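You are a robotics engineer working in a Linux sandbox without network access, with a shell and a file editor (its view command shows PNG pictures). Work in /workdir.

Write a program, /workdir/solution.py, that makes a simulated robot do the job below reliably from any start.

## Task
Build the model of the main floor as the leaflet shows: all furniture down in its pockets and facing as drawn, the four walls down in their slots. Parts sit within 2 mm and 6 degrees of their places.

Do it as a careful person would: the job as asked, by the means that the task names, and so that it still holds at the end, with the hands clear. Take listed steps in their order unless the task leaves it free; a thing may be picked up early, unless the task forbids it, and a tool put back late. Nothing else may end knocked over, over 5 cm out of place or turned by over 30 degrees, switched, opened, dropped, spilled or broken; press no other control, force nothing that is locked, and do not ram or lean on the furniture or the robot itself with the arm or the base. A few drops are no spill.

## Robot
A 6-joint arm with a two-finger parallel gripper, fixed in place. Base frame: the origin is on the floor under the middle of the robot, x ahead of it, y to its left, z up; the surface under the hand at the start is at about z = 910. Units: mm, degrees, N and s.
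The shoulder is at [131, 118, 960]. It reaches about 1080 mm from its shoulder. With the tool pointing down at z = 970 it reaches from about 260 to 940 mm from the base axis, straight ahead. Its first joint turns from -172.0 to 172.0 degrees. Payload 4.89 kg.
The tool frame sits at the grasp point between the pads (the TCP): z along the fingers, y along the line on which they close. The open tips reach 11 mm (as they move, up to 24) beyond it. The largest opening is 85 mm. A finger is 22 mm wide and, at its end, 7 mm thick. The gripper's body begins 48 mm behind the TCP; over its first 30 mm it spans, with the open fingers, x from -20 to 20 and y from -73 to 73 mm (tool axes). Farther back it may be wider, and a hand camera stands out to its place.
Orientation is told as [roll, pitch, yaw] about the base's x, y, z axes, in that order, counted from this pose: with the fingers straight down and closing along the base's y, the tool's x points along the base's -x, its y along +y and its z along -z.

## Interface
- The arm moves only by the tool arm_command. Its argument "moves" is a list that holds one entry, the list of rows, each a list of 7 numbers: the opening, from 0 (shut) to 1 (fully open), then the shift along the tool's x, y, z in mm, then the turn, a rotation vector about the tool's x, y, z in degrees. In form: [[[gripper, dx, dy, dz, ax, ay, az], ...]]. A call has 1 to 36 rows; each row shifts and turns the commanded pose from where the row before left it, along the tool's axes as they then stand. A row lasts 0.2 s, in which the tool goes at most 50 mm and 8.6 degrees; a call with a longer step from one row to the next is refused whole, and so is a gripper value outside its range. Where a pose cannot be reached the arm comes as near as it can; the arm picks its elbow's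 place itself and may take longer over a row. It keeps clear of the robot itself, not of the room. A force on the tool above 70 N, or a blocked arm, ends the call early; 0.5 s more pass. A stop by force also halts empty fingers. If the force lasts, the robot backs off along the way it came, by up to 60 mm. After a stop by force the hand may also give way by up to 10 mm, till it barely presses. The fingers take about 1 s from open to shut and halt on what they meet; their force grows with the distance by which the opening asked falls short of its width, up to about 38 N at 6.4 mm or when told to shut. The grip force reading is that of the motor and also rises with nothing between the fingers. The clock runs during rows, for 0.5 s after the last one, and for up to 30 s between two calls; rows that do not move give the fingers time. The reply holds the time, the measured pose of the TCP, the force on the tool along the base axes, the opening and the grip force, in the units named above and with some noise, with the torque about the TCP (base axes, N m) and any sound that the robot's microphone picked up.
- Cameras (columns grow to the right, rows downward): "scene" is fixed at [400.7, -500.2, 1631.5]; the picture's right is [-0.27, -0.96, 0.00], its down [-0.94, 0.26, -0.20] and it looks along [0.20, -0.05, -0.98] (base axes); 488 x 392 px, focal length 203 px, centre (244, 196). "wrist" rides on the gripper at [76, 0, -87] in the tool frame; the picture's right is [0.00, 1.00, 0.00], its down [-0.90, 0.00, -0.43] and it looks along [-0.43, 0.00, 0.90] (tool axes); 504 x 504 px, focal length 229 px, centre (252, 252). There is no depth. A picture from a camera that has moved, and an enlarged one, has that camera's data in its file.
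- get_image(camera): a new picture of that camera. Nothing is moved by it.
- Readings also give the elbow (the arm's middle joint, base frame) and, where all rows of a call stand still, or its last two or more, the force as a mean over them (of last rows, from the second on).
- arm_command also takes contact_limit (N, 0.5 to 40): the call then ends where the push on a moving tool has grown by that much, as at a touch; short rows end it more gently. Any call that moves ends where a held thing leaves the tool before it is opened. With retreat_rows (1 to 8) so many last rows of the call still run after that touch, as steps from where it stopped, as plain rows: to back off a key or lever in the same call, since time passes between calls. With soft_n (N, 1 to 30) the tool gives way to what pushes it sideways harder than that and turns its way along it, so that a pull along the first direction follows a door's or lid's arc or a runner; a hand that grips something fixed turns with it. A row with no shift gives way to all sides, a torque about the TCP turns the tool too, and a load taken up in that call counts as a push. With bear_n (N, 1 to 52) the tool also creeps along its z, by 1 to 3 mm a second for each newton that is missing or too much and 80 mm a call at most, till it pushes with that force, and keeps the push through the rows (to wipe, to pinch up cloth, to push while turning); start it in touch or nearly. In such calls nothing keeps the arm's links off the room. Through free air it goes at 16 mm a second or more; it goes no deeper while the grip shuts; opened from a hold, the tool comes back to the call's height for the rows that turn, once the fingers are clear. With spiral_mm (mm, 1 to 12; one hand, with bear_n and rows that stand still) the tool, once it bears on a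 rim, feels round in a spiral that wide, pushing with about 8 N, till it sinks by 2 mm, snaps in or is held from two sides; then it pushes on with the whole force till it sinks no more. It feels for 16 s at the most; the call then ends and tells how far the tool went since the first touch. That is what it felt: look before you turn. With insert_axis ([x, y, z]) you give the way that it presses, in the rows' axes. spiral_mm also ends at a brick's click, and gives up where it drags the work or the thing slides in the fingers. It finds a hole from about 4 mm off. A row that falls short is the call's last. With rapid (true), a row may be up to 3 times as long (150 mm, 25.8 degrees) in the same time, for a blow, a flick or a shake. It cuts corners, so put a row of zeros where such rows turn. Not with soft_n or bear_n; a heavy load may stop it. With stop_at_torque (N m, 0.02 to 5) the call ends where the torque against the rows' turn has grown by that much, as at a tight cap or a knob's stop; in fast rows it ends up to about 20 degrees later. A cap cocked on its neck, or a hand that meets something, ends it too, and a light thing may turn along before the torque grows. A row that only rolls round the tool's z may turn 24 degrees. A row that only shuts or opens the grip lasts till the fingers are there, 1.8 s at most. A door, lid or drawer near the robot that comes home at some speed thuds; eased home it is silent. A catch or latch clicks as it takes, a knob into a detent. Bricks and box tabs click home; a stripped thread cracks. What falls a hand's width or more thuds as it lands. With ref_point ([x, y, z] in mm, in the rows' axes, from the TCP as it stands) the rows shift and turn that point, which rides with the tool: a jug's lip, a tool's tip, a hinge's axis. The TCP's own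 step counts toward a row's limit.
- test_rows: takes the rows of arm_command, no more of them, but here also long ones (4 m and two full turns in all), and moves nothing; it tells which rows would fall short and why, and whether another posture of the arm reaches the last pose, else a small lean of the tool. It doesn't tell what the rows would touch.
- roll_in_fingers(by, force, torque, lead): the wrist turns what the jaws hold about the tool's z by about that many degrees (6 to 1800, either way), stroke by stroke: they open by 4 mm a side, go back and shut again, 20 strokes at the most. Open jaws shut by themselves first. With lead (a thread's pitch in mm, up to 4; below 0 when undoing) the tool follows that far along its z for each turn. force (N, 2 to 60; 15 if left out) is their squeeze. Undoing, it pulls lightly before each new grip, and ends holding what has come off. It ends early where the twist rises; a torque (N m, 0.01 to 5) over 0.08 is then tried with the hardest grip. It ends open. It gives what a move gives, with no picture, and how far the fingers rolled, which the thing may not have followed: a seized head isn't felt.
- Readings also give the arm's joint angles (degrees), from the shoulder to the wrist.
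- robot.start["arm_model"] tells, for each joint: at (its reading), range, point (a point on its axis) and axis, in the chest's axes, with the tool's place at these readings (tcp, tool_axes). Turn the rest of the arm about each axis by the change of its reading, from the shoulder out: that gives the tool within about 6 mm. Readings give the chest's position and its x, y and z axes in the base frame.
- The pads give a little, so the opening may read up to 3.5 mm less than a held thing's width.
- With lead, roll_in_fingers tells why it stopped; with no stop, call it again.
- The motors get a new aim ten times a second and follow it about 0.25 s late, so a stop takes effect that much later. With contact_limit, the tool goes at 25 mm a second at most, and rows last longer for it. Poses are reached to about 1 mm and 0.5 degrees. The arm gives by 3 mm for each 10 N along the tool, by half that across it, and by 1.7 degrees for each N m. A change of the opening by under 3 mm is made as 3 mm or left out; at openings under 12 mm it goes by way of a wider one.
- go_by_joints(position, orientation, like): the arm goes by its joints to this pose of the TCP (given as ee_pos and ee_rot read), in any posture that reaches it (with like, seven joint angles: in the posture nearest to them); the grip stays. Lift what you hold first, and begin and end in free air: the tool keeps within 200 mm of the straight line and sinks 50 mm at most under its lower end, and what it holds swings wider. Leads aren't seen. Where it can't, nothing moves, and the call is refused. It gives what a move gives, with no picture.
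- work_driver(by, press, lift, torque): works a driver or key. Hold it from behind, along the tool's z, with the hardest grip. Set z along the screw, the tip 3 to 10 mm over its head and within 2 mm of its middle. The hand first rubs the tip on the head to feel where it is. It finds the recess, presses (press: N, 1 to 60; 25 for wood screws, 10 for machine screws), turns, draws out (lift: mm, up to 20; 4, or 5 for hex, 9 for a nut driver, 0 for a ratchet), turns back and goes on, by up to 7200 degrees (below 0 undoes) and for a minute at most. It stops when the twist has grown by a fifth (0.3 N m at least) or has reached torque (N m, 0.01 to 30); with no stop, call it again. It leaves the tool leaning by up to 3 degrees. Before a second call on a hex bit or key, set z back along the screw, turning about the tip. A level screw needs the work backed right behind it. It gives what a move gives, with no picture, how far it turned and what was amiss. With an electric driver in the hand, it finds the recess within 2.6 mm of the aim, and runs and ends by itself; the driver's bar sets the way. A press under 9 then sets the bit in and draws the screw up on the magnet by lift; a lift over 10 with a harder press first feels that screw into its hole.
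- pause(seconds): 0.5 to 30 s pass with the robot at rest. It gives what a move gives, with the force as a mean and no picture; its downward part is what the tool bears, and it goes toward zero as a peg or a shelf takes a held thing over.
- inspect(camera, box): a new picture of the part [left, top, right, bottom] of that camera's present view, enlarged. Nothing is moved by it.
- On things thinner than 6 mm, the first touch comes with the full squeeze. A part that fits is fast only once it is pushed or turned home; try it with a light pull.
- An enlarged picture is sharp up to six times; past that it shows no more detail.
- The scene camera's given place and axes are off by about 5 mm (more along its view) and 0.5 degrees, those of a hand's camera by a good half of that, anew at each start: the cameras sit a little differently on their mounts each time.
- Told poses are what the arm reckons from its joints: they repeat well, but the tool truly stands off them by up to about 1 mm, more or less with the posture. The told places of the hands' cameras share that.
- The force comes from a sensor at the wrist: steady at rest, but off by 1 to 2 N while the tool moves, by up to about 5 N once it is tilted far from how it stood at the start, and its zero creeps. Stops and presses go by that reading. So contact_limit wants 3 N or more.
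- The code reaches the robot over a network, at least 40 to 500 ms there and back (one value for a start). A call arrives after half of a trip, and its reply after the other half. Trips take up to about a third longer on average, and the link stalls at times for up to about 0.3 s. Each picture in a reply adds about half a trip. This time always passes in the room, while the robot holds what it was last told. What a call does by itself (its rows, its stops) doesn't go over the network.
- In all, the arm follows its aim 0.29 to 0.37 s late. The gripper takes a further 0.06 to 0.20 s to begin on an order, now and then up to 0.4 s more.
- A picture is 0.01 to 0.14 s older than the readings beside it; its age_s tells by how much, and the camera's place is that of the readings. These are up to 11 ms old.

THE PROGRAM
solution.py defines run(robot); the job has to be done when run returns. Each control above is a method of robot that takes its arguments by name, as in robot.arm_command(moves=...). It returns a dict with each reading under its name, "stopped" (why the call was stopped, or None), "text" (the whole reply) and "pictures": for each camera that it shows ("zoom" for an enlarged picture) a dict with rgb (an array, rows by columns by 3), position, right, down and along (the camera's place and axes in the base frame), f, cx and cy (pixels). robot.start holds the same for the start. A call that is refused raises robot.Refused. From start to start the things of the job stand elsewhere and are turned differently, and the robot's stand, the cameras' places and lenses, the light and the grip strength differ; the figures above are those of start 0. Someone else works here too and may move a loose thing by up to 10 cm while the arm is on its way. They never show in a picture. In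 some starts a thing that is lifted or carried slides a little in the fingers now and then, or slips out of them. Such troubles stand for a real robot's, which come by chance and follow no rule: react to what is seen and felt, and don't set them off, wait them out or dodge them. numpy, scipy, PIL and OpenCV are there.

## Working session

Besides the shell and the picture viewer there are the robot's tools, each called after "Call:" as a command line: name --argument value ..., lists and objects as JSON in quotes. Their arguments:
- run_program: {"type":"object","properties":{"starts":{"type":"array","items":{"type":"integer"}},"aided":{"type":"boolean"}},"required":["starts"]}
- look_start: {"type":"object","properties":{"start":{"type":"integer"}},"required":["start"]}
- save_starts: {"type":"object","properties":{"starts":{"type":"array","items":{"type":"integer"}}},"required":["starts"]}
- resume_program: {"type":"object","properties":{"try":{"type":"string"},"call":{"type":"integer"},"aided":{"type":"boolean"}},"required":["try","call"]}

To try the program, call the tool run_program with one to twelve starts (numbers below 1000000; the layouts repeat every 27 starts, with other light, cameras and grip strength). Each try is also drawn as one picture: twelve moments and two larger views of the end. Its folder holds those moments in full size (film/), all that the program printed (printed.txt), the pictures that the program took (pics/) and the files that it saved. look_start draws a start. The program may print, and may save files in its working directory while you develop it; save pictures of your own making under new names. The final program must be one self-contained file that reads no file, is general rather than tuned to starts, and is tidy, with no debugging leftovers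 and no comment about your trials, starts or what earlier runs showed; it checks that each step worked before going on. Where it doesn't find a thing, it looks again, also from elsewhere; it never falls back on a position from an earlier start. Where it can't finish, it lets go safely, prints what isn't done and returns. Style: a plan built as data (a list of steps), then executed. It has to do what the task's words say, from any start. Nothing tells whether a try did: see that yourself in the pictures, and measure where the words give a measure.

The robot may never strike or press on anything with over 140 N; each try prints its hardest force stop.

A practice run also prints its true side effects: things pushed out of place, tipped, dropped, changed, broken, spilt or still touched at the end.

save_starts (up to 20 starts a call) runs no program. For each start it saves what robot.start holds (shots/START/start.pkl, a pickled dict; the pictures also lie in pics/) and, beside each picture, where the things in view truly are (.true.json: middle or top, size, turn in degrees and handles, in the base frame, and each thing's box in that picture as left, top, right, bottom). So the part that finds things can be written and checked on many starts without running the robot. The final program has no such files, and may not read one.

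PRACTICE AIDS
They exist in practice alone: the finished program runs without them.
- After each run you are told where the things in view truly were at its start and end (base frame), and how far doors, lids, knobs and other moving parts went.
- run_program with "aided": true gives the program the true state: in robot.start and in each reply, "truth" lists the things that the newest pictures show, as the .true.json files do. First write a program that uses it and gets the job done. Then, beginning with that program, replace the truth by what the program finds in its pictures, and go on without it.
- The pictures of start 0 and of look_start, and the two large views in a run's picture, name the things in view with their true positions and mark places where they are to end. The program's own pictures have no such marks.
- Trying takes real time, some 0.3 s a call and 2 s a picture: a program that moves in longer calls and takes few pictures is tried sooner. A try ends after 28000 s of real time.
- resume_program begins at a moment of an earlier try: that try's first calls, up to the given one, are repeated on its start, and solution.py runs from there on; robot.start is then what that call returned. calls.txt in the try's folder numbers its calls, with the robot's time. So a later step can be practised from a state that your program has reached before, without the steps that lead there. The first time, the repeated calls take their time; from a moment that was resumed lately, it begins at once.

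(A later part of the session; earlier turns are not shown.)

```bash
cd /workdir && cat src/10_geometry.py src/20_shape.py src/30_models.py
```

```text
"""Builds the model of the main floor as its leaflet shows.

The hand's camera finds every part by matching a model of it to the pictures.
Each part is then picked up, lined up over its pocket by eye, set down by feel
and checked. Lengths are in mm, angles in degrees, poses are 4 x 4 matrices in
the robot's base frame unless a name says otherwise.
"""
import collections
import contextlib
import functools
import itertools
from dataclasses import dataclass, field

import cv2
import numpy as np
from numpy.linalg import inv, norm
from scipy import ndimage
from scipy.optimize import least_squares
from scipy.sparse import csgraph
from scipy.spatial import ConvexHull
from scipy.spatial.transform import Rotation

# ---------------------------------------------------------------- geometry

X, Y, Z = np.eye(3)


def pose(rotation=np.eye(3), position=(0, 0, 0)):
    m = np.eye(4)
    m[:3, :3], m[:3, 3] = rotation, position
    return m


def shift(x=0.0, y=0.0, z=0.0):
    return pose(position=(x, y, z))


def turn(axis, degrees=1.0):
    return pose(cv2.Rodrigues(np.radians(degrees) * np.asarray(axis, float))[0])


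def flat_pose(x, y, z, yaw):
    return shift(x, y, z) @ turn(Z, yaw)


def to_pose(vector):
    """The pose with this shift and rotation vector (six numbers)."""
    return shift(*vector[:3]) @ turn(vector[3:])


def to_vector(m):
    return np.r_[m[:3, 3], Rotation.from_matrix(m[:3, :3]).as_rotvec(degrees=True)]


def turn_about(point, axis, degrees):
    return shift(*point) @ turn(axis, degrees) @ shift(*-point)


def apply(m, points):
    return np.asarray(points) @ m[:3, :3].T + m[:3, 3]


def unit(v):
    return v / (norm(v, axis=-1, keepdims=True) + 1e-12)


def bearing(v):
    return np.degrees(np.arctan2(v[1], v[0]))


def heading(degrees):
    return np.array([np.cos(np.radians(degrees)), np.sin(np.radians(degrees)), 0.0])


def gap(a, b):
    """Distance and angle between two poses."""
    d = to_vector(inv(a) @ b)
    return norm(d[:3]), norm(d[3:])


def blend(a, b, t):
    d = to_vector(inv(a) @ b)
    return a @ to_pose(d * t)


def spaced(lo, hi, step):
    """Middles of equal pieces of lo..hi, none longer than step."""
    n = max(1, int(np.ceil((hi - lo) / step)))
    return lo + (np.arange(n) + 0.5) * (hi - lo) / n


def lattice(*axes):
    return np.stack(np.meshgrid(*axes, indexing="ij"), -1).reshape(-1, len(axes))


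# ------------------------------------------------------------------ shapes

BOX, POST, HOLE = range(3)


def box(x0, x1, y0, y1, z0, z1, colour, top=None, bevel=0.0):
    return BOX, (x0, y0, z0), (x1, y1, z1), colour, top or colour, bevel


def post(x, y, radius, z0, z1, colour, top=None):
    return POST, (x - radius, y - radius, z0), (x + radius, y + radius, z1), colour, top or colour, 0.0


def hole(x0, x1, y0, y1, z0, z1, colour, floor):
    return HOLE, (x0, y0, z0), (x1, y1, z1), colour, floor, 0.0


class Shape:
    """A body of boxes and upright posts, less holes, with its foot at z = 0."""

    def __init__(self, *pieces):
        self.pieces = pieces
        kind, lo, hi, side, top, bevel = zip(*pieces)
        self.kind, self.bevel = np.array(kind), np.array(bevel)
        self.lo, self.hi = np.array(lo, float), np.array(hi, float)
        self.colours = np.array([side, top], float)
        solid = self.kind != HOLE
        self.bounds = np.array([self.lo[solid].min(0), self.hi[solid].max(0)])
        self.centre = self.bounds.mean(0)
        self.radius = norm(self.bounds[1] - self.centre)
        self.corners = lattice(*self.bounds.T)
        self._edges = {}

    def grown(self, margin):
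        return [(kind, np.subtract(lo, margin), np.add(hi, margin), *more) for kind, lo, hi, *more in self.pieces]

    def cast(self, origin, rays):
        """Depth of the first hit of each ray (inf for none) and its face: 3 * piece + axis."""
        rays = np.where(abs(rays) < 1e-9, 1e-9, rays).T
        a = (self.lo - origin).T[:, :, None] / rays[:, None]
        b = (self.hi - origin).T[:, :, None] / rays[:, None]
        near, far = np.minimum(a, b), np.maximum(a, b)
        posts = self.kind == POST
        if posts.any():
            middle = (self.lo + self.hi)[posts, :2] / 2 - origin[:2]
            radius = (self.hi - self.lo)[posts, :1] / 2
            square = rays[0] ** 2 + rays[1] ** 2
            closest = middle @ rays[:2] / square
            half = closest ** 2 - ((middle ** 2).sum(1, keepdims=True) - radius ** 2) / square
            half = np.sign(half) * np.sqrt(abs(half))
            near[:2, posts], far[:2, posts] = closest - half, closest + half
        enter, leave = near.max(0), far.min(0)
        holes = np.flatnonzero(self.kind == HOLE)
        hit = np.where((enter < leave) & (enter > 0), enter, np.inf)
        hit[holes] = np.inf
        each = np.arange(rays.shape[1])
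        piece = hit.argmin(0)
        depth, face = hit[piece, each], 3 * piece + near[:, piece, each].argmax(0)
        for _ in range(2 if len(holes) else 0):
            inside = (enter[holes] < depth) & (depth < leave[holes])
            piece, sinks = holes[inside.argmax(0)], inside.any(0)
            depth = np.where(sinks, leave[piece, each], depth)
            face = np.where(sinks, 3 * piece + far[:, piece, each].argmin(0), face)
        return depth, face

    def edges(self, step, eye=None):
        """Points on the edges, their directions and their pieces; with eye, posts' outlines too."""
        if step not in self._edges:
            self._edges[step] = self._fixed_edges(step)
        rows = [self._edges[step]]
        for i in np.flatnonzero(self.kind == POST) if eye is not None else ():
            middle, radius = (self.lo[i] + self.hi[i]) / 2, (self.hi[i, 0] - self.lo[i, 0]) / 2
            away = max(norm((eye - middle)[:2]), radius)
            for side in (-1, 1):
                angle = bearing(eye - middle) + side * np.degrees(np.arccos(radius / away))
                x, y, _ = middle + radius * heading(angle)
                rows.append([[x, y, z, *Z, i] for z in spaced(self.lo[i, 2], self.hi[i, 2], step)])
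        rows = np.vstack(rows)
        return rows[:, :3], rows[:, 3:6], rows[:, 6].astype(int)

    def _fixed_edges(self, step):
        rows = []
        for i, (lo, hi) in enumerate(zip(self.lo, self.hi)):
            if self.kind[i] == POST:
                radius = (hi[0] - lo[0]) / 2
                for angle, z in lattice(spaced(0, 360, np.degrees(step / radius)), (lo[2], hi[2])):
                    x, y, _ = (lo + hi) / 2 + radius * heading(angle)
                    rows.append([x, y, z, *heading(angle + 90), i])
                continue
            for axis in np.flatnonzero(hi - lo > 1.5):
                spans = [(a, b) if b - a > 0.25 else ((a + b) / 2,) for a, b in zip(lo, hi)]
                finer = min(step, max((hi - lo)[axis] / 6, 1.0))
                spans[axis] = spaced(lo[axis] + self.bevel[i], hi[axis] - self.bevel[i], finer)
                rows += [[*p, *np.eye(3)[axis], i] for p in lattice(*spans)]
        return np.array(rows)

    def distance(self, points):
        """Distance of points from the solid pieces; below zero inside."""
        solid = self.kind != HOLE
        middle, half = (self.lo + self.hi)[solid] / 2, (self.hi - self.lo)[solid] / 2
        offset = points[:, None] - middle
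        out = abs(offset) - half
        posts = self.kind[solid] == POST
        out[:, posts, 0] = norm(offset[:, posts, :2], axis=2) - half[posts, 0]
        out[:, posts, 1] = -1e3
        return (norm(np.maximum(out, 0), axis=2) + np.minimum(out.max(2), 0)).min(1)



# ------------------------------------------------- the kit and its leaflet

# Colours are ratios to the table top's red, green and blue, for sides and for tops.
METAL, METAL_TOP = (0.66, 0.66, 0.67), (1.00, 1.02, 1.04)
WOOD, WOOD_TOP = (0.52, 0.46, 0.38), (0.72, 0.64, 0.54)
WALNUT, WALNUT_TOP = (0.36, 0.32, 0.29), (0.66, 0.56, 0.50)
FLOOR, FLOOR_TOP = (0.50, 0.45, 0.38), (0.90, 0.82, 0.69)
CREAM, CREAM_TOP = (0.88, 0.87, 0.84), (1.14, 1.12, 1.07)
STONE, STONE_TOP = (0.62, 0.63, 0.64), (0.87, 0.88, 0.89)
CLOTH, CLOTH_TOP = (0.36, 0.36, 0.35), (0.48, 0.49, 0.49)
GLASS, GLASS_TOP = (0.75, 0.89, 0.97), (0.97, 1.14, 1.23)
PLASTER, PLASTER_TOP = (0.95, 0.93, 0.89), (1.24, 1.22, 1.18)
FELT, SLOT, BLACK = (0.35, 0.35, 0.36), (0.20, 0.17, 0.16), (0.33, 0.34, 0.34)
RUG, AMBER, WHITE = (1.02, 1.02, 1.01), (1.13, 0.94, 0.64), (1.08, 1.09, 1.09)

TABLE_HEIGHT, WALL_HEIGHT, LEAFLET_HEIGHT = 910.0, 128.0, 270.0
INK = 0.002         # thickness given to prints
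PLAY = 0.35         # between a part and each side of its pocket
BASE_TOP, POCKET_DEPTH, SLOT_DEPTH = 20.0, 6.0, 12.0


@dataclass(eq=False)
class Kind:
    """A kind of thing. Its front faces its own -y."""
    name: str
    shape: Shape
    grips: tuple = ()       # (x, y, z, the axis on which the fingers close, width)
    same: tuple = (0,)      # turns after which it looks just the same
    alike: tuple = (180,)   # turns after which it looks nearly the same
    hubs: tuple = (0,)      # about which y
    feet: int = 1           # how many of its first pieces go into the base
    rest: "Kind" = None     # the stand in which it comes
    stance: np.ndarray = field(default_factory=pose)    # how it stands over the table


def plinth(length, depth, side=WOOD, top=WOOD_TOP):
    return box(-length / 2, length / 2, -depth / 2, depth / 2, 0, 6, side, top)


def front_print(x0, x1, z0, z1, y, colour, layer=1):
    return box(x0, x1, y - layer * INK, y, z0, z1, colour)


def window(x0, x1, z0, z1):
    return [front_print(x0, x1, z0, z1, y, GLASS) for y in (-3.3, 3.3)]


def wall(name, length, *prints, same=(0,), alike=(180,)):
    half, foot = length / 2, 0.35 * length
    rest = Kind("wall rest", Shape(box(-foot, foot, -27, 27, 0, 6, WOOD, WOOD_TOP),
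                                   box(-foot, foot, -27, -3.4, 6, 20, WOOD, WOOD_TOP),
                                   box(-foot, foot, 3.4, 27, 6, 20, WOOD, WOOD_TOP)))
    shape = Shape(box(-half, half, -3, 3, 0, 122, PLASTER, PLASTER_TOP), *prints)
    grips = [(x, 0, 105, Y, 6) for x in (0, -20, 20, -40, 40)]
    return Kind(name, shape, grips, same, alike, rest=rest, stance=shift(z=6))


SINK = Kind("sink counter", Shape(
    plinth(102, 24), box(-51, 51, -12, 12, 6, 40, CREAM), box(-51, 51, -12, 12, 40, 42.1, STONE, STONE_TOP),
    box(-16, 8, -8, 6, 42.1, 42.5, METAL, METAL_TOP), post(-4, 9, 1, 42, 51, METAL)),
    [(x, 0, 30, Y, 24) for x in (0, -18, 18, -36, 36)])
RANGE = Kind("range", Shape(
    plinth(64, 24), box(-32, -12, -12, 12, 6, 40, CREAM), box(18, 32, -12, 12, 6, 40, CREAM),
    box(-32, -12, -12, 12, 40, 42.1, STONE, STONE_TOP), box(18, 32, -12, 12, 40, 42.1, STONE, STONE_TOP),
    box(-12, 18, -12, 12, 6, 42, METAL, METAL_TOP), box(-11, 17, -11, 9, 42, 42.3, BLACK),
    box(-12, 18, 9, 12, 42, 51, METAL, METAL_TOP), front_print(-8, 14, 18, 32.5, -12.2, BLACK)),
    [(x, 0, 30, Y, 24) for x in (3, -15, 18)] + [(0, 0, 30, X, 64)])
FRIDGE = Kind("fridge", Shape(
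    plinth(34, 30), box(-17, 17, -13.5, 15, 6, 75, METAL, METAL_TOP, 1),
    front_print(-12.5, -5.5, 42, 56, -13.7, BLACK), front_print(-2.5, -1.7, 8, 73, -13.7, BLACK),
    post(-4.2, -14.4, 0.7, 30, 64.5, METAL), post(-0.2, -14.4, 0.7, 30, 64.5, METAL)),
    [(0, 0.7, 58, X, 34), (0, 0.7, 66, X, 34), (0, 0, 58, Y, 30)], alike=(90, 180, 270))
ISLAND = Kind("island", Shape(
    plinth(72, 46), box(-34, 34, -4, 22, 6, 40, CREAM), box(-36, 36, -13, 23, 39.9, 42.2, STONE, STONE_TOP),
    *[post(x, -16, r, z0, z1, BLACK) for x in (-20, 0, 20) for r, z0, z1 in ((5.3, 6, 30), (6, 30, 32))]),
    [(0, 5, 32, X, 72), (0, 5, 43, Y, 36), (-20, 5, 43, Y, 36), (20, 5, 43, Y, 36)], hubs=(0, 5))
DINING = Kind("dining table", Shape(
    plinth(24, 24), post(0, 0, 24, 27.8, 36.1, WALNUT, WALNUT_TOP), post(0, 0, 8.9, 6, 6.1, BLACK),
    post(0, 0, 4.5, 6, 28, BLACK)),
    [(0, 0, 30, heading(a), 48) for a in range(0, 180, 15)], (0, 90, 180, 270), range(10, 90, 10))
CHAIR = Kind("chair", Shape(
    plinth(20, 20), box(-10, 10, -10, 10, 17, 25.5, CREAM, CREAM_TOP, 1),
    box(-10, 10, 5.5, 10, 25, 42, CREAM, CREAM_TOP, 1),
    *[box(x - 1.4, x + 1.4, y - 1.4, y + 1.4, 6, 17, BLACK) for x in (-8, 8) for y in (-8, 8)]),
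    [(0, 0, 23, X, 20), (0, 0, 23, Y, 20)], alike=(90, 180, 270))
LAMP = Kind("lamp table", Shape(
    plinth(18, 18), box(-9, 9, -9, 9, 6, 24, METAL, STONE_TOP, 0.4), post(0, 0, 3, 24, 37, METAL),
    post(0, 0, 7, 37, 47, AMBER)),
    [(0, 0, 22, X, 18), (0, 0, 22, Y, 18)], (0, 90, 180, 270), (22, 45, 67))
COFFEE = Kind("coffee table", Shape(
    plinth(36, 22, METAL, METAL), box(-18, 18, -11, 11, 19.6, 22, METAL, GLASS_TOP),
    box(-18, 18, -11, 11, 11, 13, METAL),
    *[box(x - 1.5, x + 1.5, y - 1.5, y + 1.5, 6, 20, METAL) for x in (-16.5, 16.5) for y in (-9.5, 9.5)]),
    [(0, 0, 20, Y, 22), (0, 0, 20, X, 36)], (0, 180), ())
SOFA = Kind("sofa", Shape(
    box(-61, 61, 10, 46, 0, 6, WOOD, WOOD_TOP), box(27, 61, -46, 46, 0, 6, WOOD, WOOD_TOP),
    *[box(*span, CLOTH, CLOTH_TOP, 1) for span in (
        (-61, 61, 10, 46, 6, 24.5), (27, 61, -46, 10, 6, 24.5), (-61, 61, 38, 46, 24.5, 37),
        (53, 61, -46, 38, 24.5, 37), (-61, -55, 10, 38, 24.5, 33.5), (27, 53, -46, -40, 24.5, 33.5))],
    *[box(x - 7, x + 7, 33, 38, 24.5, 38, CREAM, CREAM_TOP, 1.5) for x in (-46, -30, 43)]),
    [(8, 28, 21, Y, 36), (-8, 28, 21, Y, 36), (44, -8, 21, X, 34), (-24, 28, 21, Y, 36), (44, -24, 21, X, 34)],
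    alike=(), feet=2)
WIDE_WALL = wall("wide window wall", 132, *window(-32, 32, 62, 102), same=(0, 180), alike=())
THREE_WALL = wall("three window wall", 132, *window(-51, -29, 81, 101), *window(-11, 11, 81, 101),
                  *window(29, 51, 81, 101), same=(0, 180), alike=())
CUPBOARD_WALL = wall("cupboard wall", 136, box(-67, 28, -3.8, -3, 68, 106, WHITE),
                     box(32, 66, -3.8, -3, 86, 110, WHITE), front_print(-18, 12, 68, 84, -3.9, BLACK))
MIRROR_WALL = wall("mirror wall", 258, front_print(29, 103, 56, 83, -3.2, METAL),
                   front_print(32, 101, 58, 80, -3.2, GLASS, 2))


@dataclass(eq=False)
class Step:
    """One part of the leaflet's steps, and its place in the base's own frame."""
    number: int
    kind: Kind
    x: float
    y: float
    yaw: float

    @property
    def depth(self):
        return SLOT_DEPTH if self.kind.rest else POCKET_DEPTH

    @property
    def place(self):
        return flat_pose(self.x, self.y, BASE_TOP - self.depth, self.yaw)

    def holes(self):
        shape, colours = self.kind.shape, (SLOT, SLOT) if self.kind.rest else (FLOOR, FELT)
        for lo, hi in zip(shape.lo[:self.kind.feet], shape.hi):
            (x0, y0, z), (x1, y1, _) = np.sort(apply(self.place, [lo, hi]), axis=0)
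            yield hole(x0 - PLAY, x1 + PLAY, y0 - PLAY, y1 + PLAY, z + 0.2, BASE_TOP + 3 * INK, *colours)


PLAN = [
    Step(2, FRIDGE, -87, 54, 0),
    Step(2, RANGE, -140, 57, 0),
    Step(2, SINK, -188, 18, 90),
    Step(2, ISLAND, -100, -29, 0),
    Step(3, DINING, 8, 1, 0),
    Step(3, CHAIR, 8, 41, 0),
    Step(3, CHAIR, -32, 1, 90),
    Step(3, CHAIR, 48, 1, -90),
    Step(3, CHAIR, 8, -39, 180),
    Step(4, LAMP, 62, 55, 0),
    Step(4, SOFA, 139, 23, 0),
    Step(4, COFFEE, 118, -1, 0),
    Step(5, MIRROR_WALL, 71, 75, 0),
    Step(5, CUPBOARD_WALL, -132, 75, 0),
    Step(5, WIDE_WALL, -206, 3, 90),
    Step(5, THREE_WALL, 206, 3, -90),
]

BASE = Kind("base", Shape(
    box(-218, 218, -87, 87, 0, BASE_TOP, WALNUT, WALNUT_TOP),
    box(-201, 201, -65, 71.5, BASE_TOP, BASE_TOP + INK, FLOOR_TOP),
    box(68, 190, -41, 29, BASE_TOP, BASE_TOP + 2 * INK, RUG),
    *[h for step in PLAN for h in step.holes()]))
LEAFLET = Kind("leaflet", Shape(box(-210, 210, 0, 3, 0, 297, WHITE)), alike=(), stance=shift(z=7) @ turn(X, -30))
LEAFLET_DRAWINGS = (    # left, right, bottom, top and darkness
    (-195, 78, 275, 295, 0.4), (-85, 185, 142, 185, 0.3), (-190, -107, 175, 205, 0.7), (-72, -18, 170, 218, 0.6),
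    (135, 185, 185, 213, 0.7), (58, 187, 121, 136, 0.4), (-192, -105, 35, 82, 0.45), (-85, 42, 42, 100, 0.65),
    (62, 200, 35, 91, 0.7))


def family(kind):
    """The kinds that can be told from this one only by their prints."""
    short_walls = (WIDE_WALL, THREE_WALL, CUPBOARD_WALL)
    return short_walls if kind in short_walls else (kind,)
```

```bash
cd /workdir && cat src/90_build.py
```

```text
# ------------------------------------------------------------- the building

class Blocked(Trouble):
    """No grasp of a part is free as things stand."""


class Mover(Surveyor):
    """Takes a part, watches how it lies in the fingers, and sets it down."""

    def site(self, thing, where, twist=0.0):
        """The site of a part in this pose: on the base, in its rest or on the table."""
        seat = self.base if self.over_base(where[:3, 3]) else thing.rest
        lowest = apply(where, thing.kind.shape.corners)[:, 2].min()
        depth = max(apply(seat.pose, seat.kind.shape.corners)[:, 2].max() - lowest, 0) if seat else 0
        return Site(thing.kind.shape, where, [self.table] + ([seat.body] if seat else []), depth,
                    [self.scene_camera, *self.bodies(thing, seat)], twist)

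    def spare_sites(self, thing, stances_wanted):
        """Where a part can be set down to be taken anew: a wall in its rest, furniture on a free spot."""
        if thing.rest:
            poses = [thing.rest.pose @ turn(Z, angle) @ thing.kind.stance for angle in (0, 180)]
            return [self.site(thing, where) for where in poses]
        towards, distance = self.edge
        spots = np.array([about_axis(towards + aside, out, self.level)
                          for aside, out in lattice(range(-52, 53, 2), range(440, 761, 20))])
        free = np.minimum((spots - SHOULDER) @ heading(towards) - distance - 40,
                          room_for(np.c_[spots + 10 * Z, np.zeros(len(spots))][:, None], self.bodies(thing), 130.0))
        spot = spots[np.argmax(free - 0.04 * norm(spots - thing.centre, axis=1))]
        return [self.site(thing, flat_pose(*spot, yaw) @ stance)
                for stance in stances_wanted for yaw in range(0, 360, 40)]

    def take(self, thing, berth):
        hand, shape = self.hand, thing.kind.shape
        hand.asked, thing.measured = berth.opening, False
        self.go(berth.clear)
        view = hand.picture(thing.centre, 1.2 * shape.radius + 6)
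        match = align([view], shape, thing.pose, (1.2, 1.2, 0.7, 0.3, 0.3, 1), self.near(thing.centre, thing),
                      step=shape.radius / 25)
        if match.count > 30 and (match.support < 0.4 or gap(match.pose, thing.pose)[0] > 4):
            raise Trouble("it is not where it was")
        change = match.pose @ inv(thing.pose) if match.count > 30 else pose()
        stopped = hand.line(change @ berth.tool, step=5, contact_limit=6)
        if stopped or abs(hand.grip(0) - berth.grasp.width) > 5:
            hand.grip(berth.opening)
            hand.line(berth.clear)
            raise Trouble("the fingers met something" if stopped else "the fingers did not close on it")
        missed = to_vector(inv(change @ berth.tool) @ hand.tool) * (1, 0, 1, 0, 1, 0)
        self.load, self.grasp = thing, Grasp(berth.grasp.tool @ to_pose(missed), berth.grasp.width)
        self.carry(*(change @ tool for tool in berth.lift), step=8)

    def look_at_load(self):
        """Measures how the part lies in the fingers, where it may have slid or swung."""
        thing, hand = self.load, self.hand
        shape, pinch = thing.kind.shape, hand.tool @ self.grasp.pinch
        others = self.near(thing.centre, thing)

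        def best_fit(views, guess, reach, spread, tries, step, chance):
            slides = [pinch @ to_pose(slide) @ inv(pinch) for slide in HALTON[:tries] * reach]
            first, *more = (align(views, shape, slide @ guess, spread, others, pinch, step, rounds=3)
                            for slide in (pose(), *slides))
            return max([first, *(m for m in more if m.evidence(chance) > first.evidence(chance) + 8)],
                       key=lambda match: match.evidence(chance))

        if thing.rest:
            corner, middle = near_end(shape, self.grasp.tool)[1], self.grasp.tool[:3, 3] * X + shape.hi[0] * Z
            beside_pads = middle + 24 * unit(corner - middle)
            views = [hand.picture(apply(thing.pose, (corner + beside_pads) / 2), 58)]
            guess = best_fit(views, thing.pose, (11, 0, 9, 0, 9, 0), (2.5, 0.4, 2, 0.15, 2, 0.3), 30, 1.0, 0.5).pose
            views += [hand.picture(apply(guess, point), 10) for point in (corner, beside_pads)]
            best = best_fit(views, guess, (1, 0, 3, 0, 1.5, 0), (0.7, 0.1, 1.5, 0.05, 0.8, 0.1), 6, 0.5, 0.5)
        else:
            views, step = [hand.picture(thing.centre, 1.1 * shape.radius + 6)], shape.radius / 35
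            best = align(views, shape, thing.pose, (1, 0.2, 1, 0.2, 1, 0.3), others, pinch, step)
            if best.support < 0.65:
                best = best_fit(views, best.pose, (9, 0, 9, 0, 9, 0), (3, 0.2, 3, 0.2, 3, 0.5), 24, step, 0.35)
        if best.support > 0.45 and best.count > 50:
            thing.pose, self.grasp = best.pose, Grasp(inv(best.pose) @ hand.tool, self.grasp.width)

    def bring(self, sites):
        """Carries the load to above one of the sites, as it truly lies in the fingers. Returns that berth."""
        for _ in range(3):
            planned = self.grasp
            berth = cheapest(site.berth(planned) for site in sites)
            if berth is None:
                break
            self.go(berth.lift[-1])
            self.look_at_load()
            if max(gap(planned.tool, self.grasp.tool)) < 4:
                return berth
        raise Trouble("it cannot be set down there as it lies in the fingers")

    def put(self, sites):
        """Sets the load down on one of the sites, and draws the hand back."""
        berth, hand, thing = self.bring(sites), self.hand, self.load
        if self.over_base(berth.site.where[:3, 3]):
            self.insert(inv(self.base.pose) @ berth.site.where, berth.site.depth)
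        else:
            self.set_down(berth.site)
        self.load = None
        hand.grip(berth.opening)
        hand.line(hand.tool @ inv(berth.tool) @ berth.clear, step=8)
        thing.view = hand.picture(thing.centre, max(1.25 * thing.kind.shape.radius, 50))

    def insert(self, place, depth):
        """Lines the load up with its place on the base, and lowers it in."""
        thing, hand, shape = self.load, self.hand, self.load.kind.shape

        def above(height):
            return shift(z=height) @ self.base.pose @ place @ self.grasp.tool

        def look_at_base():
            at = apply(self.base.pose, place[:3, 3])
            view = hand.picture(at, 90 + 0.4 * shape.radius)
            view.hand.append((Shape(*shape.grown(1)), thing.pose))
            if not self.track_base([view], at, thing):
                self.carry(shift(z=20) @ hand.tool)
                self.survey_base()
                raise Trouble("the base was not where it had been")

        look_at_base()
        for _ in range(3):
            self.carry(above(depth + (9 if thing.rest else 3)), step=5, contact_limit=6)
            self.look_at_load()
            look_at_base()
            if thing.rest:
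                self.slot_in(self.base.pose @ place, depth)
            else:
                self.carry(above(depth + 2), above(-3), step=1.2, contact_limit=5)
                if (hand.tool - above(0))[2, 3] > 2.5:
                    hand.feel_in()
            if (hand.tool - above(0))[2, 3] < (8 if thing.rest else 2.5):
                return
            self.carry(shift(z=5) @ hand.tool, step=3)
        raise Trouble("it did not go in")

    def slot_in(self, place, depth):
        """Puts one corner of a wall into its slot, slides it to the slot's end, and lowers the other corner."""
        shape = self.load.kind.shape
        half, space = shape.hi[0, 0], Space(self.bodies(self.load, self.base, self.load.rest), self.grasp.width,
                                            (shape, inv(self.grasp.tool)))

        def tipped(end, short, sunk, rise, sway=0.0):
            corner = place @ shift(end * (half - short), sway, depth - sunk)
            return corner @ turn(Y, end * np.degrees(rise / 2 / half)) @ shift(-end * half) @ self.grasp.tool

        end = max((-1, 1), key=lambda end: space.room_along(tipped(end, 3, -3, 9), tipped(end, -2.5, 6, 9)))
        self.carry(tipped(end, 3, -3, 9), step=3)
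        self.hand.follow([tipped(end, 3, sunk, 9, 2.4 * np.sin(i * np.pi / 6))
                          for i, sunk in enumerate(np.linspace(-2, 4, 25))])
        self.carry(tipped(end, 3, 6, 9), tipped(end, -2.5, 6, 9), tipped(end, -2.5, 6, 0), step=1.2, contact_limit=8)
        self.carry(tipped(end, -2.5, 8, 0), tipped(end, 0, depth - 1, 0), tipped(end, 0, depth + 4, 0), step=1.2,
                   contact_limit=6)

    def set_down(self, site):
        """Lowers the load onto a spare site."""
        self.carry(shift(z=site.depth + 9) @ site.where @ self.grasp.tool, step=5, contact_limit=6)
        if self.load.rest:
            self.slot_in(site.where, site.depth)
        else:
            self.carry(shift(z=-6) @ site.where @ self.grasp.tool, step=2, contact_limit=4)

    def empty_hand(self):
        """After trouble: looks for a part that has slipped out, or sets down one that is still held."""
        for _ in range(4):
            thing = self.load
            if thing and self.hand.grip(0) < self.grasp.width / 2:
                self.load = None
                self.hand.grip(40)
                self.lose(thing, fallen=True)
            if not self.load:
                return
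            with contextlib.suppress(Trouble):
                self.carry(shift(z=8) @ self.hand.tool)
                self.look_at_load()
                self.put(self.spare_sites(thing, stances(thing.kind)[:1]) if thing.pose[2, 2] > 0.7
                         else self.spare_sites(thing, stances(thing.kind)))
        if self.load:
            raise Trouble(f"the {self.load.kind.name} cannot be set down")


class Builder(Mover):
    """Carries out the steps. Each round looks at a part and then, unless it sits in its place, moves it."""

    def places(self, step):
        return [self.base.pose @ step.place @ turn(Z, angle) for angle in step.kind.same]

    def sits(self, thing, step):
        """Whether all corners of a part's foot are down in its pocket or slot."""
        shape = step.kind.shape
        foot = np.vstack([lattice(*zip(lo[:2], hi[:2]), [0]) for lo, hi in zip(shape.lo[:step.kind.feet], shape.hi)])
        offsets = (abs(apply(thing.pose, foot) - apply(place, foot)) for place in self.places(step))
        return thing.kind is step.kind and any((offset < (4.5, 4.5, 0.55 * step.depth)).all() for offset in offsets)

    def open_steps(self):
        return [step for step in PLAN if all(thing.step is not step for thing in self.things)]

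    def build(self):
        """Takes the steps in their order. One that is held up is tried again after each later one."""
        self.survey()
        rounds, held_up = collections.Counter(), []
        for _ in range(3):
            while steps := [step for step in self.open_steps() if step not in held_up and rounds[step] < 10]:
                held_up = [] if self.carry_out(steps[0], rounds) else [*held_up, steps[0]]
            if self.review():
                return
            held_up = []

    def carry_out(self, step, rounds):
        """Returns whether the step's part was seen to sit in its place."""
        passed_over = []
        while rounds[step] < 10:
            try:
                thing = self.part_for(step, passed_over, rounds)
                if thing is None:
                    return False
                if not thing.measured:
                    rounds[step] += 1
                    self.examine(thing)
                elif self.sits(thing, step):
                    thing.step, thing.pose = step, min(self.places(step), key=lambda place: gap(place, thing.pose)[1])
                    return True
                else:
                    source, target = self.plan(thing, step)
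                    self.take(thing, source)
                    self.put([target.site])
            except Blocked:
                passed_over.append(thing)
            except Trouble as trouble:
                print(f"{step.kind.name}: {trouble}")
                self.empty_hand()
        return False

    def part_for(self, step, passed_over, rounds):
        """The likeliest loose part for a step, after another search if one is missing; None if there is none."""
        def loose():
            return [thing for thing in self.things
                    if thing.kind in family(step.kind) and not thing.step and thing not in passed_over]

        while not loose() and family(step.kind)[0] in self.missing() and rounds[step] < 10:
            self.sweep(rounds[step], fallen=True)
            rounds[step] += 4
        place = self.places(step)[0][:3, 3]
        return min(loose(), key=lambda thing: (thing.kind is not step.kind, norm(thing.centre - place)), default=None)

    def plan(self, thing, step):
        """Berths for the move to the step's place or, failing that, to where a better grasp can be had."""
        twists = (0,) if thing.rest or self.over_base(thing.centre) else (0, 15, -15, 30, -30, 42, -42)
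        sources = [self.site(thing, thing.pose, twist) for twist in twists]
        goals = [self.site(thing, place) for place in self.places(step)]
        upright, *lying = stances(thing.kind)
        if thing.kind is step.kind and any(goal.berth(grasp) for grasp in grasps_of(thing.kind) for goal in goals):
            options = [(sources, goals, 40)] if thing.rest else [
                (sources[:1], goals, 8), (sources, self.spare_sites(thing, [upright]), 40)]
            if thing.pose[2, 2] < 0.7:
                options.append((sources, self.spare_sites(thing, [s for s in lying if s[2, 2] > -0.3]), 60))
            for option in options:
                if transfer := best_transfer(thing.kind, *option):
                    return transfer
        raise Blocked("no grasp is free")

    def review(self):
        """Looks the model over, and opens the steps of parts that no longer sit. Returns whether all is done."""
        views = self.survey_base()
        for thing in [thing for thing in self.things if thing.step]:
            shape, others = thing.kind.shape, self.near(thing.centre, thing)
            match = align(views, shape, thing.pose, (1, 1, 1, 1, 1, 1), others, step=shape.radius / 20)
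            if match.count > 30 and (match.support < 0.45 or not self.sits(Thing(thing.kind, match.pose), thing.step)):
                thing.step, thing.measured = None, False
        return not self.open_steps()

    def leave(self):
        """Lowers and lets go what is still held, and lifts the hand clear."""
        hand = self.hand
        if self.load:
            hand.line(shift(z=self.level - self.load.centre[2]) @ hand.tool, contact_limit=4)
            hand.grip(self.grasp.width + 10)
        hand.line(shift(z=max(self.level + WALL_HEIGHT + 60 - hand.tool[2, 3], 0)) @ hand.tool, contact_limit=10)


def run(robot):
    builder = Builder(robot)
    try:
        builder.build()
    except Trouble as trouble:
        print(f"Stopped: {trouble}")
    builder.leave()
    for step in builder.open_steps():
        print(f"Not done: the {step.kind.name} of step {step.number} is not in its place.")
```

Call:
run_program --starts '[0,4,11,15]'

```text
start 0: the program ran to its end; ended at 2044 s after 753 calls; force stops 0; side effects: none; picture: runs/020_start0/film.png
truly, at the start (base frame, mm): model base middle [561.0, -380.0, 920.0], turned -136.0 degrees; model sink counter middle [633.0, -54.0, 935.0], turned 160.0 degrees; model range middle [999.0, -170.0, 935.0], turned -150.0 degrees; model fridge middle [198.0, -650.0, 947.0], turned 139.0 degrees; model island middle [949.0, -19.0, 931.0], turned 34.0 degrees; model dining table middle [967.0, -256.0, 928.0], turned -156.0 degrees; model chair middle [198.0, -794.0, 931.0], turned 90.0 degrees; model chair middle [281.0, -495.0, 931.0], turned -95.0 degrees; model chair middle [674.0, -133.0, 931.0], turned -83.0 degrees; model chair middle [838.0, -146.0, 931.0], turned 153.0 degrees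; model sofa middle [428.0, -840.0, 929.0], turned 179.0 degrees; model coffee table middle [232.0, -419.0, 921.0], turned 17.0 degrees; model lamp table middle [431.0, -648.0, 933.0], turned 126.0 degrees; model mirror wall middle [631.0, -630.0, 977.0], turned -157.0 degrees; model cupboard wall middle [825.0, -382.0, 977.0], turned -130.0 degrees; model wide window wall middle [794.0, -224.0, 977.0], turned -26.0 degrees
truly, at the end (base frame, mm): model base middle [561.0, -380.0, 920.0], turned -136.0 degrees; model sink counter middle [707.0, -262.0, 949.0], turned -46.0 degrees; model range middle [700.0, -323.0, 949.0], turned -135.0 degrees; model fridge middle [661.0, -358.0, 961.0], turned -136.0 degrees; model island middle [612.0, -289.0, 945.0], turned -135.0 degrees; model dining table middle [556.0, -386.0, 942.0], turned 135.0 degrees; model chair middle [639.0, -32.0, 931.0], turned 80.0 degrees; model chair middle [527.0, -414.0, 945.0], turned 135.0 degrees; model chair middle [583.0, -415.0, 945.0], turned -135.0 degrees; model chair middle [584.0, -358.0, 945.0], turned -46.0 degrees; model sofa middle [477.0, -493.0, 943.0], turned -136.0 degrees; model coffee table middle [475.0, -462.0, 935.0], turned 45.0 degrees; model lamp table middle [555.0, -463.0, 947.0], turned 45.0 degrees; model mirror wall middle [562.0, -484.0, 979.0], turned -136.0 degrees; model cupboard wall middle [710.0, -344.0, 979.0], turned -136.0 degrees; model wide window wall middle [710.0, -238.0, 979.0], turned -46.0 degrees
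[0 p0 131s] survey edge [-45.22 254.  ] level 910.7 n=22 missing []
chair: it cannot be set down there as it lies in the fingers
chair: it cannot be set down there as it lies in the fingers
chair: it cannot be set down there as it lies in the fingers
   [312] STOP stopped in row 6: the held thing left the tool; the commanded pose is now the measured one [-0.2  1.2  1.4]
chair: it slipped out of the fingers
chair: it cannot be set down there as it lies in the fingers
   [339] STOP stopped in row 17: the held thing left the tool; the commanded pose is now the measured one [-1.7 -0.3  0.2]
[351 p143 1146s] plan lean 40 w20 tw0 cost 8.2+1.6+0.5 STAGE
chair: it is not where it was
[363 p149 1170s] search missing ['chair']
[353 p144 1224s] examine 0 0.05/515 chair [657.  63. 917.] yaw 111 up 0.09
[373 p154 1248s] plan lean 40 w20 tw0 cost 8.2+1.8+0.5 STAGE
chair: it cannot be set down there as it lies in the fingers
   [443] STOP stopped in row 5: the held thing left the tool; the commanded pose is now the measured one [ 0.2 -0.2 -0.8]
sofa: it slipped out of the fingers
[570 p233 1965s] search missing ['wide window wall']
[576 p236 2017s] search missing ['wide window wall']
[561 p229 2017s] examine 0 0.39/357 wide window wall [ 706. -347.  974.] yaw -133 up 1.00
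   BLOCKED cupboard wall wide window wall [ 794. -224.  978.] yaw -26 up 1.00
   BLOCKED cupboard wall three window wall [ 351. -620.  978.] yaw 142 up 1.00
[632 p264 2238s] search missing ['wide window wall']
[685 p290 2440s] search missing ['wide window wall']
[734 p312 2671s] review False ['chair', 'cupboard wall']
[740 p315 2684s] review False ['chair', 'cupboard wall']
[746 p318 2697s] review False ['chair', 'cupboard wall']
Not done: the chair of step 3 is not in its place.
Not done: the cupboard wall of step 5 is not in its place.

start 4: the program ran to its end; ended at 2435 s after 755 calls; force stops 0; side effects: none; picture: runs/020_start4/film.png
truly, at the start (base frame, mm): model base middle [659.0, -272.0, 920.0], turned -135.0 degrees; model sink counter middle [935.0, 197.0, 935.0], turned -70.0 degrees; model range middle [663.0, 33.0, 935.0], turned 180.0 degrees; model fridge middle [240.0, -480.0, 947.0], turned 66.0 degrees; model island middle [946.0, -177.0, 931.0], turned 140.0 degrees; model dining table middle [565.0, -184.0, 928.0], turned 138.0 degrees; model chair middle [644.0, -640.0, 931.0], turned -154.0 degrees; model chair middle [381.0, -473.0, 931.0], turned -167.0 degrees; model chair middle [867.0, 169.0, 931.0], turned 142.0 degrees; model chair middle [924.0, 38.0, 931.0], turned 72.0 degrees; model sofa middle [409.0, -644.0, 929.0], turned -90.0 degrees; model coffee table middle [357.0, -396.0, 921.0], turned 125.0 degrees; model lamp table middle [190.0, -418.0, 933.0], turned 69.0 degrees; model mirror wall middle [756.0, -463.0, 977.0], turned -161.0 degrees; model cupboard wall middle [860.0, -265.0, 977.0], turned -134.0 degrees; model wide window wall middle [818.0, -44.0, 977.0], turned -53.0 degrees
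truly, at the end (base frame, mm): model base middle [656.0, -273.0, 920.0], turned -135.0 degrees; model sink counter middle [802.0, -153.0, 949.0], turned -45.0 degrees; model range middle [795.0, -214.0, 949.0], turned -135.0 degrees; model fridge middle [756.0, -250.0, 961.0], turned -135.0 degrees; model island middle [706.0, -182.0, 945.0], turned -135.0 degrees; model dining table middle [651.0, -280.0, 942.0], turned 135.0 degrees; model chair middle [679.0, -308.0, 945.0], turned -135.0 degrees; model chair middle [623.0, -308.0, 945.0], turned 135.0 degrees; model chair middle [679.0, -252.0, 945.0], turned -45.0 degrees; model sofa middle [574.0, -388.0, 943.0], turned -135.0 degrees; model coffee table middle [572.0, -356.0, 935.0], turned -135.0 degrees; model lamp table middle [651.0, -356.0, 947.0], turned 135.0 degrees; model mirror wall middle [754.0, -457.0, 977.0], turned -161.0 degrees; model cupboard wall middle [802.0, -233.0, 979.0], turned -135.0 degrees; model wide window wall middle [803.0, -129.0, 979.0], turned -45.0 degrees; model three window wall middle [513.0, -421.0, 979.0], turned -45.0 degrees
[0 p0 150s] survey edge [-45.42 203.  ] level 910.8 n=22 missing []
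[89 p41 310s] feel_in timeout
dining table: it is not where it was
[146 p64 507s] examine 0 0.04/373 dining table [ 570. -191.  924.] yaw 55 up 0.98
[178 p78 607s] feel_in timeout
[184 p80 638s] feel_in timeout
dining table: it did not go in
[219 p92 740s] feel_in timeout
   [235] STOP stopped in row 7: the held thing left the tool; the commanded pose is now the measured one [ 0.7 -0.2 -0.4]
chair: it slipped out of the fingers
[243 p100 826s] search missing ['chair']
[306 p128 1088s] search missing ['chair']
[296 p123 1144s] examine 0 0.26/548 chair [ 938. -621.  928.] yaw -112 up 0.99
   BLOCKED chair chair [ 948. -627.  921.] yaw 147 up 0.00
   BLOCKED chair chair [ 948. -627.  921.] yaw 147 up 0.00
   BLOCKED chair chair [ 948. -627.  921.] yaw 147 up 0.00
   BLOCKED chair chair [ 948. -627.  921.] yaw 147 up 0.00
   BLOCKED chair chair [ 948. -627.  921.] yaw 147 up 0.00
   [411] STOP stopped in row 8: the held thing left the tool; the commanded pose is now the measured one [0.3 0.7 0.5]
mirror wall: it slipped out of the fingers
[419 p175 1491s] search missing ['mirror wall']
[425 p178 1554s] search missing ['mirror wall']
[459 p195 1742s] search missing ['mirror wall']
[502 p216 1957s] search missing ['mirror wall']
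[562 p246 2201s] search missing ['mirror wall']
cupboard wall: the base was not where it had been
cupboard wall: the base was not where it had been
   BLOCKED chair chair [ 948. -627.  921.] yaw 147 up 0.00
   BLOCKED chair chair [ 948. -627.  921.] yaw 147 up 0.00
   BLOCKED chair chair [ 948. -627.  921.] yaw 147 up 0.00
[736 p325 3019s] review False ['chair', 'mirror wall']
   BLOCKED chair chair [ 948. -627.  921.] yaw 147 up 0.00
[742 p328 3038s] review False ['chair', 'mirror wall']
   BLOCKED chair chair [ 948. -627.  921.] yaw 147 up 0.00
[748 p331 3057s] review False ['chair', 'mirror wall']
Not done: the chair of step 3 is not in its place.
Not done: the mirror wall of step 5 is not in its place.

start 11: the program ran to its end; ended at 1787 s after 602 calls; force stops 0; side effects: none; picture: runs/020_start11/film.png
truly, at the start (base frame, mm): model base middle [348.0, -529.0, 920.0], turned -134.0 degrees; model sink counter middle [379.0, -304.0, 935.0], turned 62.0 degrees; model range middle [474.0, -92.0, 935.0], turned 74.0 degrees; model fridge middle [72.0, -574.0, 947.0], turned 20.0 degrees; model island middle [711.0, -142.0, 931.0], turned 16.0 degrees; model dining table middle [485.0, -232.0, 928.0], turned 24.0 degrees; model chair middle [19.0, -811.0, 931.0], turned -110.0 degrees; model chair middle [262.0, -833.0, 931.0], turned -167.0 degrees; model chair middle [767.0, -381.0, 931.0], turned -130.0 degrees; model chair middle [554.0, -110.0, 931.0], turned 39.0 degrees; model sofa middle [168.0, -1003.0, 929.0], turned 6.0 degrees; model coffee table middle [-25.0, -687.0, 921.0], turned 102.0 degrees; model lamp table middle [498.0, -816.0, 933.0], turned -153.0 degrees; model mirror wall middle [382.0, -722.0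, 977.0], turned -142.0 degrees; model cupboard wall middle [542.0, -560.0, 977.0], turned -131.0 degrees; model wide window wall middle [604.0, -330.0, 977.0], turned -33.0 degrees
truly, at the end (base frame, mm): model base middle [346.0, -522.0, 920.0], turned -133.0 degrees; model sink counter middle [488.0, -398.0, 949.0], turned -43.0 degrees; model range middle [484.0, -460.0, 949.0], turned -133.0 degrees; model fridge middle [445.0, -497.0, 961.0], turned -133.0 degrees; model island middle [394.0, -430.0, 945.0], turned -133.0 degrees; model dining table middle [342.0, -529.0, 942.0], turned -43.0 degrees; model chair middle [314.0, -558.0, 945.0], turned 137.0 degrees; model chair middle [371.0, -556.0, 945.0], turned -134.0 degrees; model chair middle [369.0, -500.0, 945.0], turned -43.0 degrees; model chair middle [312.0, -502.0, 945.0], turned 47.0 degrees; model sofa middle [268.0, -639.0, 943.0], turned -133.0 degrees; model coffee table middle [265.0, -607.0, 935.0], turned -134.0 degrees; model lamp table middle [344.0, -605.0, 947.0], turned -134.0 degrees; model mirror wall middle [354.0, -627.0, 979.0], turned -133.0 degrees; model cupboard wall middle [492.0, -477.0, 979.0], turned -133.0 degrees; model wide window wall middle [487.0, -377.0, 979.0], turned -43.0 degrees
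[55 p25 166s] search missing ['wide window wall']
[91 p42 248s] search missing ['wide window wall']
[0 p0 326s] survey edge [-45.49 206.  ] level 911.2 n=22 missing []
[240 p106 681s] plan lean 10 w20 tw15 cost 0.5+3.7+0.5 STAGE
[266 p115 781s] feel_in timeout
chair: it is not where it was
[372 p158 1102s] plan lean 30 w34 tw0 cost 1.8+3.5+2.5 STAGE
[422 p176 1336s] feel_in timeout
[541 p230 1899s] review False ['cupboard wall', 'wide window wall']
[579 p248 2076s] review False ['mirror wall', 'wide window wall']
[595 p255 2133s] review False ['mirror wall', 'wide window wall']
Not done: the mirror wall of step 5 is not in its place.
Not done: the wide window wall of step 5 is not in its place.

start 15: the program ran to its end; ended at 2108 s after 709 calls; force stops 0; side effects: none; picture: runs/020_start15/film.png
truly, at the start (base frame, mm): model base middle [694.0, -32.0, 920.0], turned -92.0 degrees; model sink counter middle [586.0, 402.0, 935.0], turned 168.0 degrees; model range middle [736.0, 357.0, 935.0], turned -21.0 degrees; model fridge middle [782.0, -378.0, 947.0], turned 36.0 degrees; model island middle [837.0, 334.0, 931.0], turned -55.0 degrees; model dining table middle [457.0, 199.0, 928.0], turned -151.0 degrees; model chair middle [783.0, -495.0, 931.0], turned 69.0 degrees; model chair middle [598.0, -341.0, 931.0], turned 107.0 degrees; model chair middle [819.0, 421.0, 931.0], turned -84.0 degrees; model chair middle [942.0, -29.0, 931.0], turned -53.0 degrees; model sofa middle [1083.0, -211.0, 929.0], turned 128.0 degrees; model coffee table middle [498.0, -121.0, 921.0], turned -24.0 degrees; model lamp table middle [533.0, -23.0, 933.0], turned -174.0 degrees; model mirror wall middle [839.0, -152.0, 977.0], turned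 -91.0 degrees; model cupboard wall middle [845.0, 116.0, 977.0], turned -78.0 degrees; model wide window wall middle [666.0, 246.0, 977.0], turned 2.0 degrees
truly, at the end (base frame, mm): model base middle [694.0, -32.0, 920.0], turned -92.0 degrees; model sink counter middle [720.0, 155.0, 949.0], turned -3.0 degrees; model range middle [757.0, 106.0, 949.0], turned -93.0 degrees; model fridge middle [752.0, 53.0, 961.0], turned -93.0 degrees; model island middle [670.0, 69.0, 945.0], turned -92.0 degrees; model dining table middle [695.0, -40.0, 942.0], turned 177.0 degrees; model chair middle [693.0, -80.0, 945.0], turned 178.0 degrees; model chair middle [697.0, 0.0, 945.0], turned -2.0 degrees; model chair middle [908.0, 670.0, 920.0], turned -10.0 degrees; model chair middle [735.0, -42.0, 945.0], turned -93.0 degrees; model sofa middle [1078.0, -224.0, 929.0], turned 113.0 degrees; model coffee table middle [688.0, -149.0, 935.0], turned -92.0 degrees; model lamp table middle [746.0, -96.0, 947.0], turned -92.0 degrees; model mirror wall middle [767.0, -106.0, 979.0], turned -92.0 degrees; model cupboard wall middle [774.0, 97.0, 979.0], turned -92.0 degrees; model wide window wall middle [705.0, 173.0, 979.0], turned -2.0 degrees
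manded pose is now the measured one [-1.6  0.3  1.1]
sofa: the fingers met something
[477 p198 1623s] plan lean 40 w34 tw0 cost 8.4+3.3+0.5 STAGE
   [481] STOP stopped in row 9: the arm was blocked (forearm on something outside); the commanded pose is now the measured one [-1.   0.6  0.6]
sofa: the fingers met something
[487 p201 1651s] plan lean 40 w34 tw0 cost 8.4+3.3+0.5 STAGE
   [491] STOP stopped in row 8: the arm was blocked (forearm on something outside); the commanded pose is now the measured one [-0.7  0.3  0.1]
sofa: the fingers met something
[497 p204 1680s] plan lean 40 w34 tw0 cost 8.4+3.5+0.5 STAGE
   [501] STOP stopped in row 9: the arm was blocked (forearm on something outside); the commanded pose is now the measured one [ 0.5 -0.1 -2.4]
sofa: the fingers met something
[507 p207 1709s] plan lean 40 w34 tw0 cost 8.4+3.4+0.5 STAGE
   [511] STOP stopped in row 9: the arm was blocked (forearm on something outside); the commanded pose is now the measured one [-1.   1.1  0.6]
   [513] STOP stopped in row 1: the arm was blocked (forearm on something outside); the commanded pose is now the measured one [-1.4 -0.3  1.3]
sofa: the fingers met something
[517 p210 1741s] plan lean 40 w34 tw0 cost 8.4+3.3+0.5 STAGE
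   [521] STOP stopped in row 8: the arm was blocked (forearm on something outside); the commanded pose is now the measured one [-1.4  0.   1.2]
sofa: the fingers met something
[527 p213 1771s] plan lean 40 w34 tw0 cost 8.4+3.6+0.5 STAGE
   [531] STOP stopped in row 8: the arm was blocked (forearm on something outside); the commanded pose is now the measured one [-1.5 -0.2  1.3]
sofa: the fingers met something
   BLOCKED chair chair [908. 670. 922.] yaw -10 up -0.00
   BLOCKED chair chair [908. 670. 922.] yaw -10 up -0.00
[603 p247 2079s] search missing ['wide window wall']
[609 p250 2141s] search missing ['wide window wall']
[593 p242 2141s] examine 0 0.31/282 three window wall [ 715. -297.  985.] yaw -179 up 1.00
[643 p267 2299s] search missing ['wide window wall']
[690 p290 2529s] review False ['chair', 'sofa', 'three window wall']
   BLOCKED chair chair [908. 670. 922.] yaw -10 up -0.00
[696 p293 2544s] review False ['chair', 'sofa', 'three window wall']
   BLOCKED chair chair [908. 670. 922.] yaw -10 up -0.00
[702 p296 2559s] review False ['chair', 'sofa', 'three window wall']
Not done: the chair of step 3 is not in its place.
Not done: the sofa of step 4 is not in its place.
Not done: the three window wall of step 5 is not in its place.
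```

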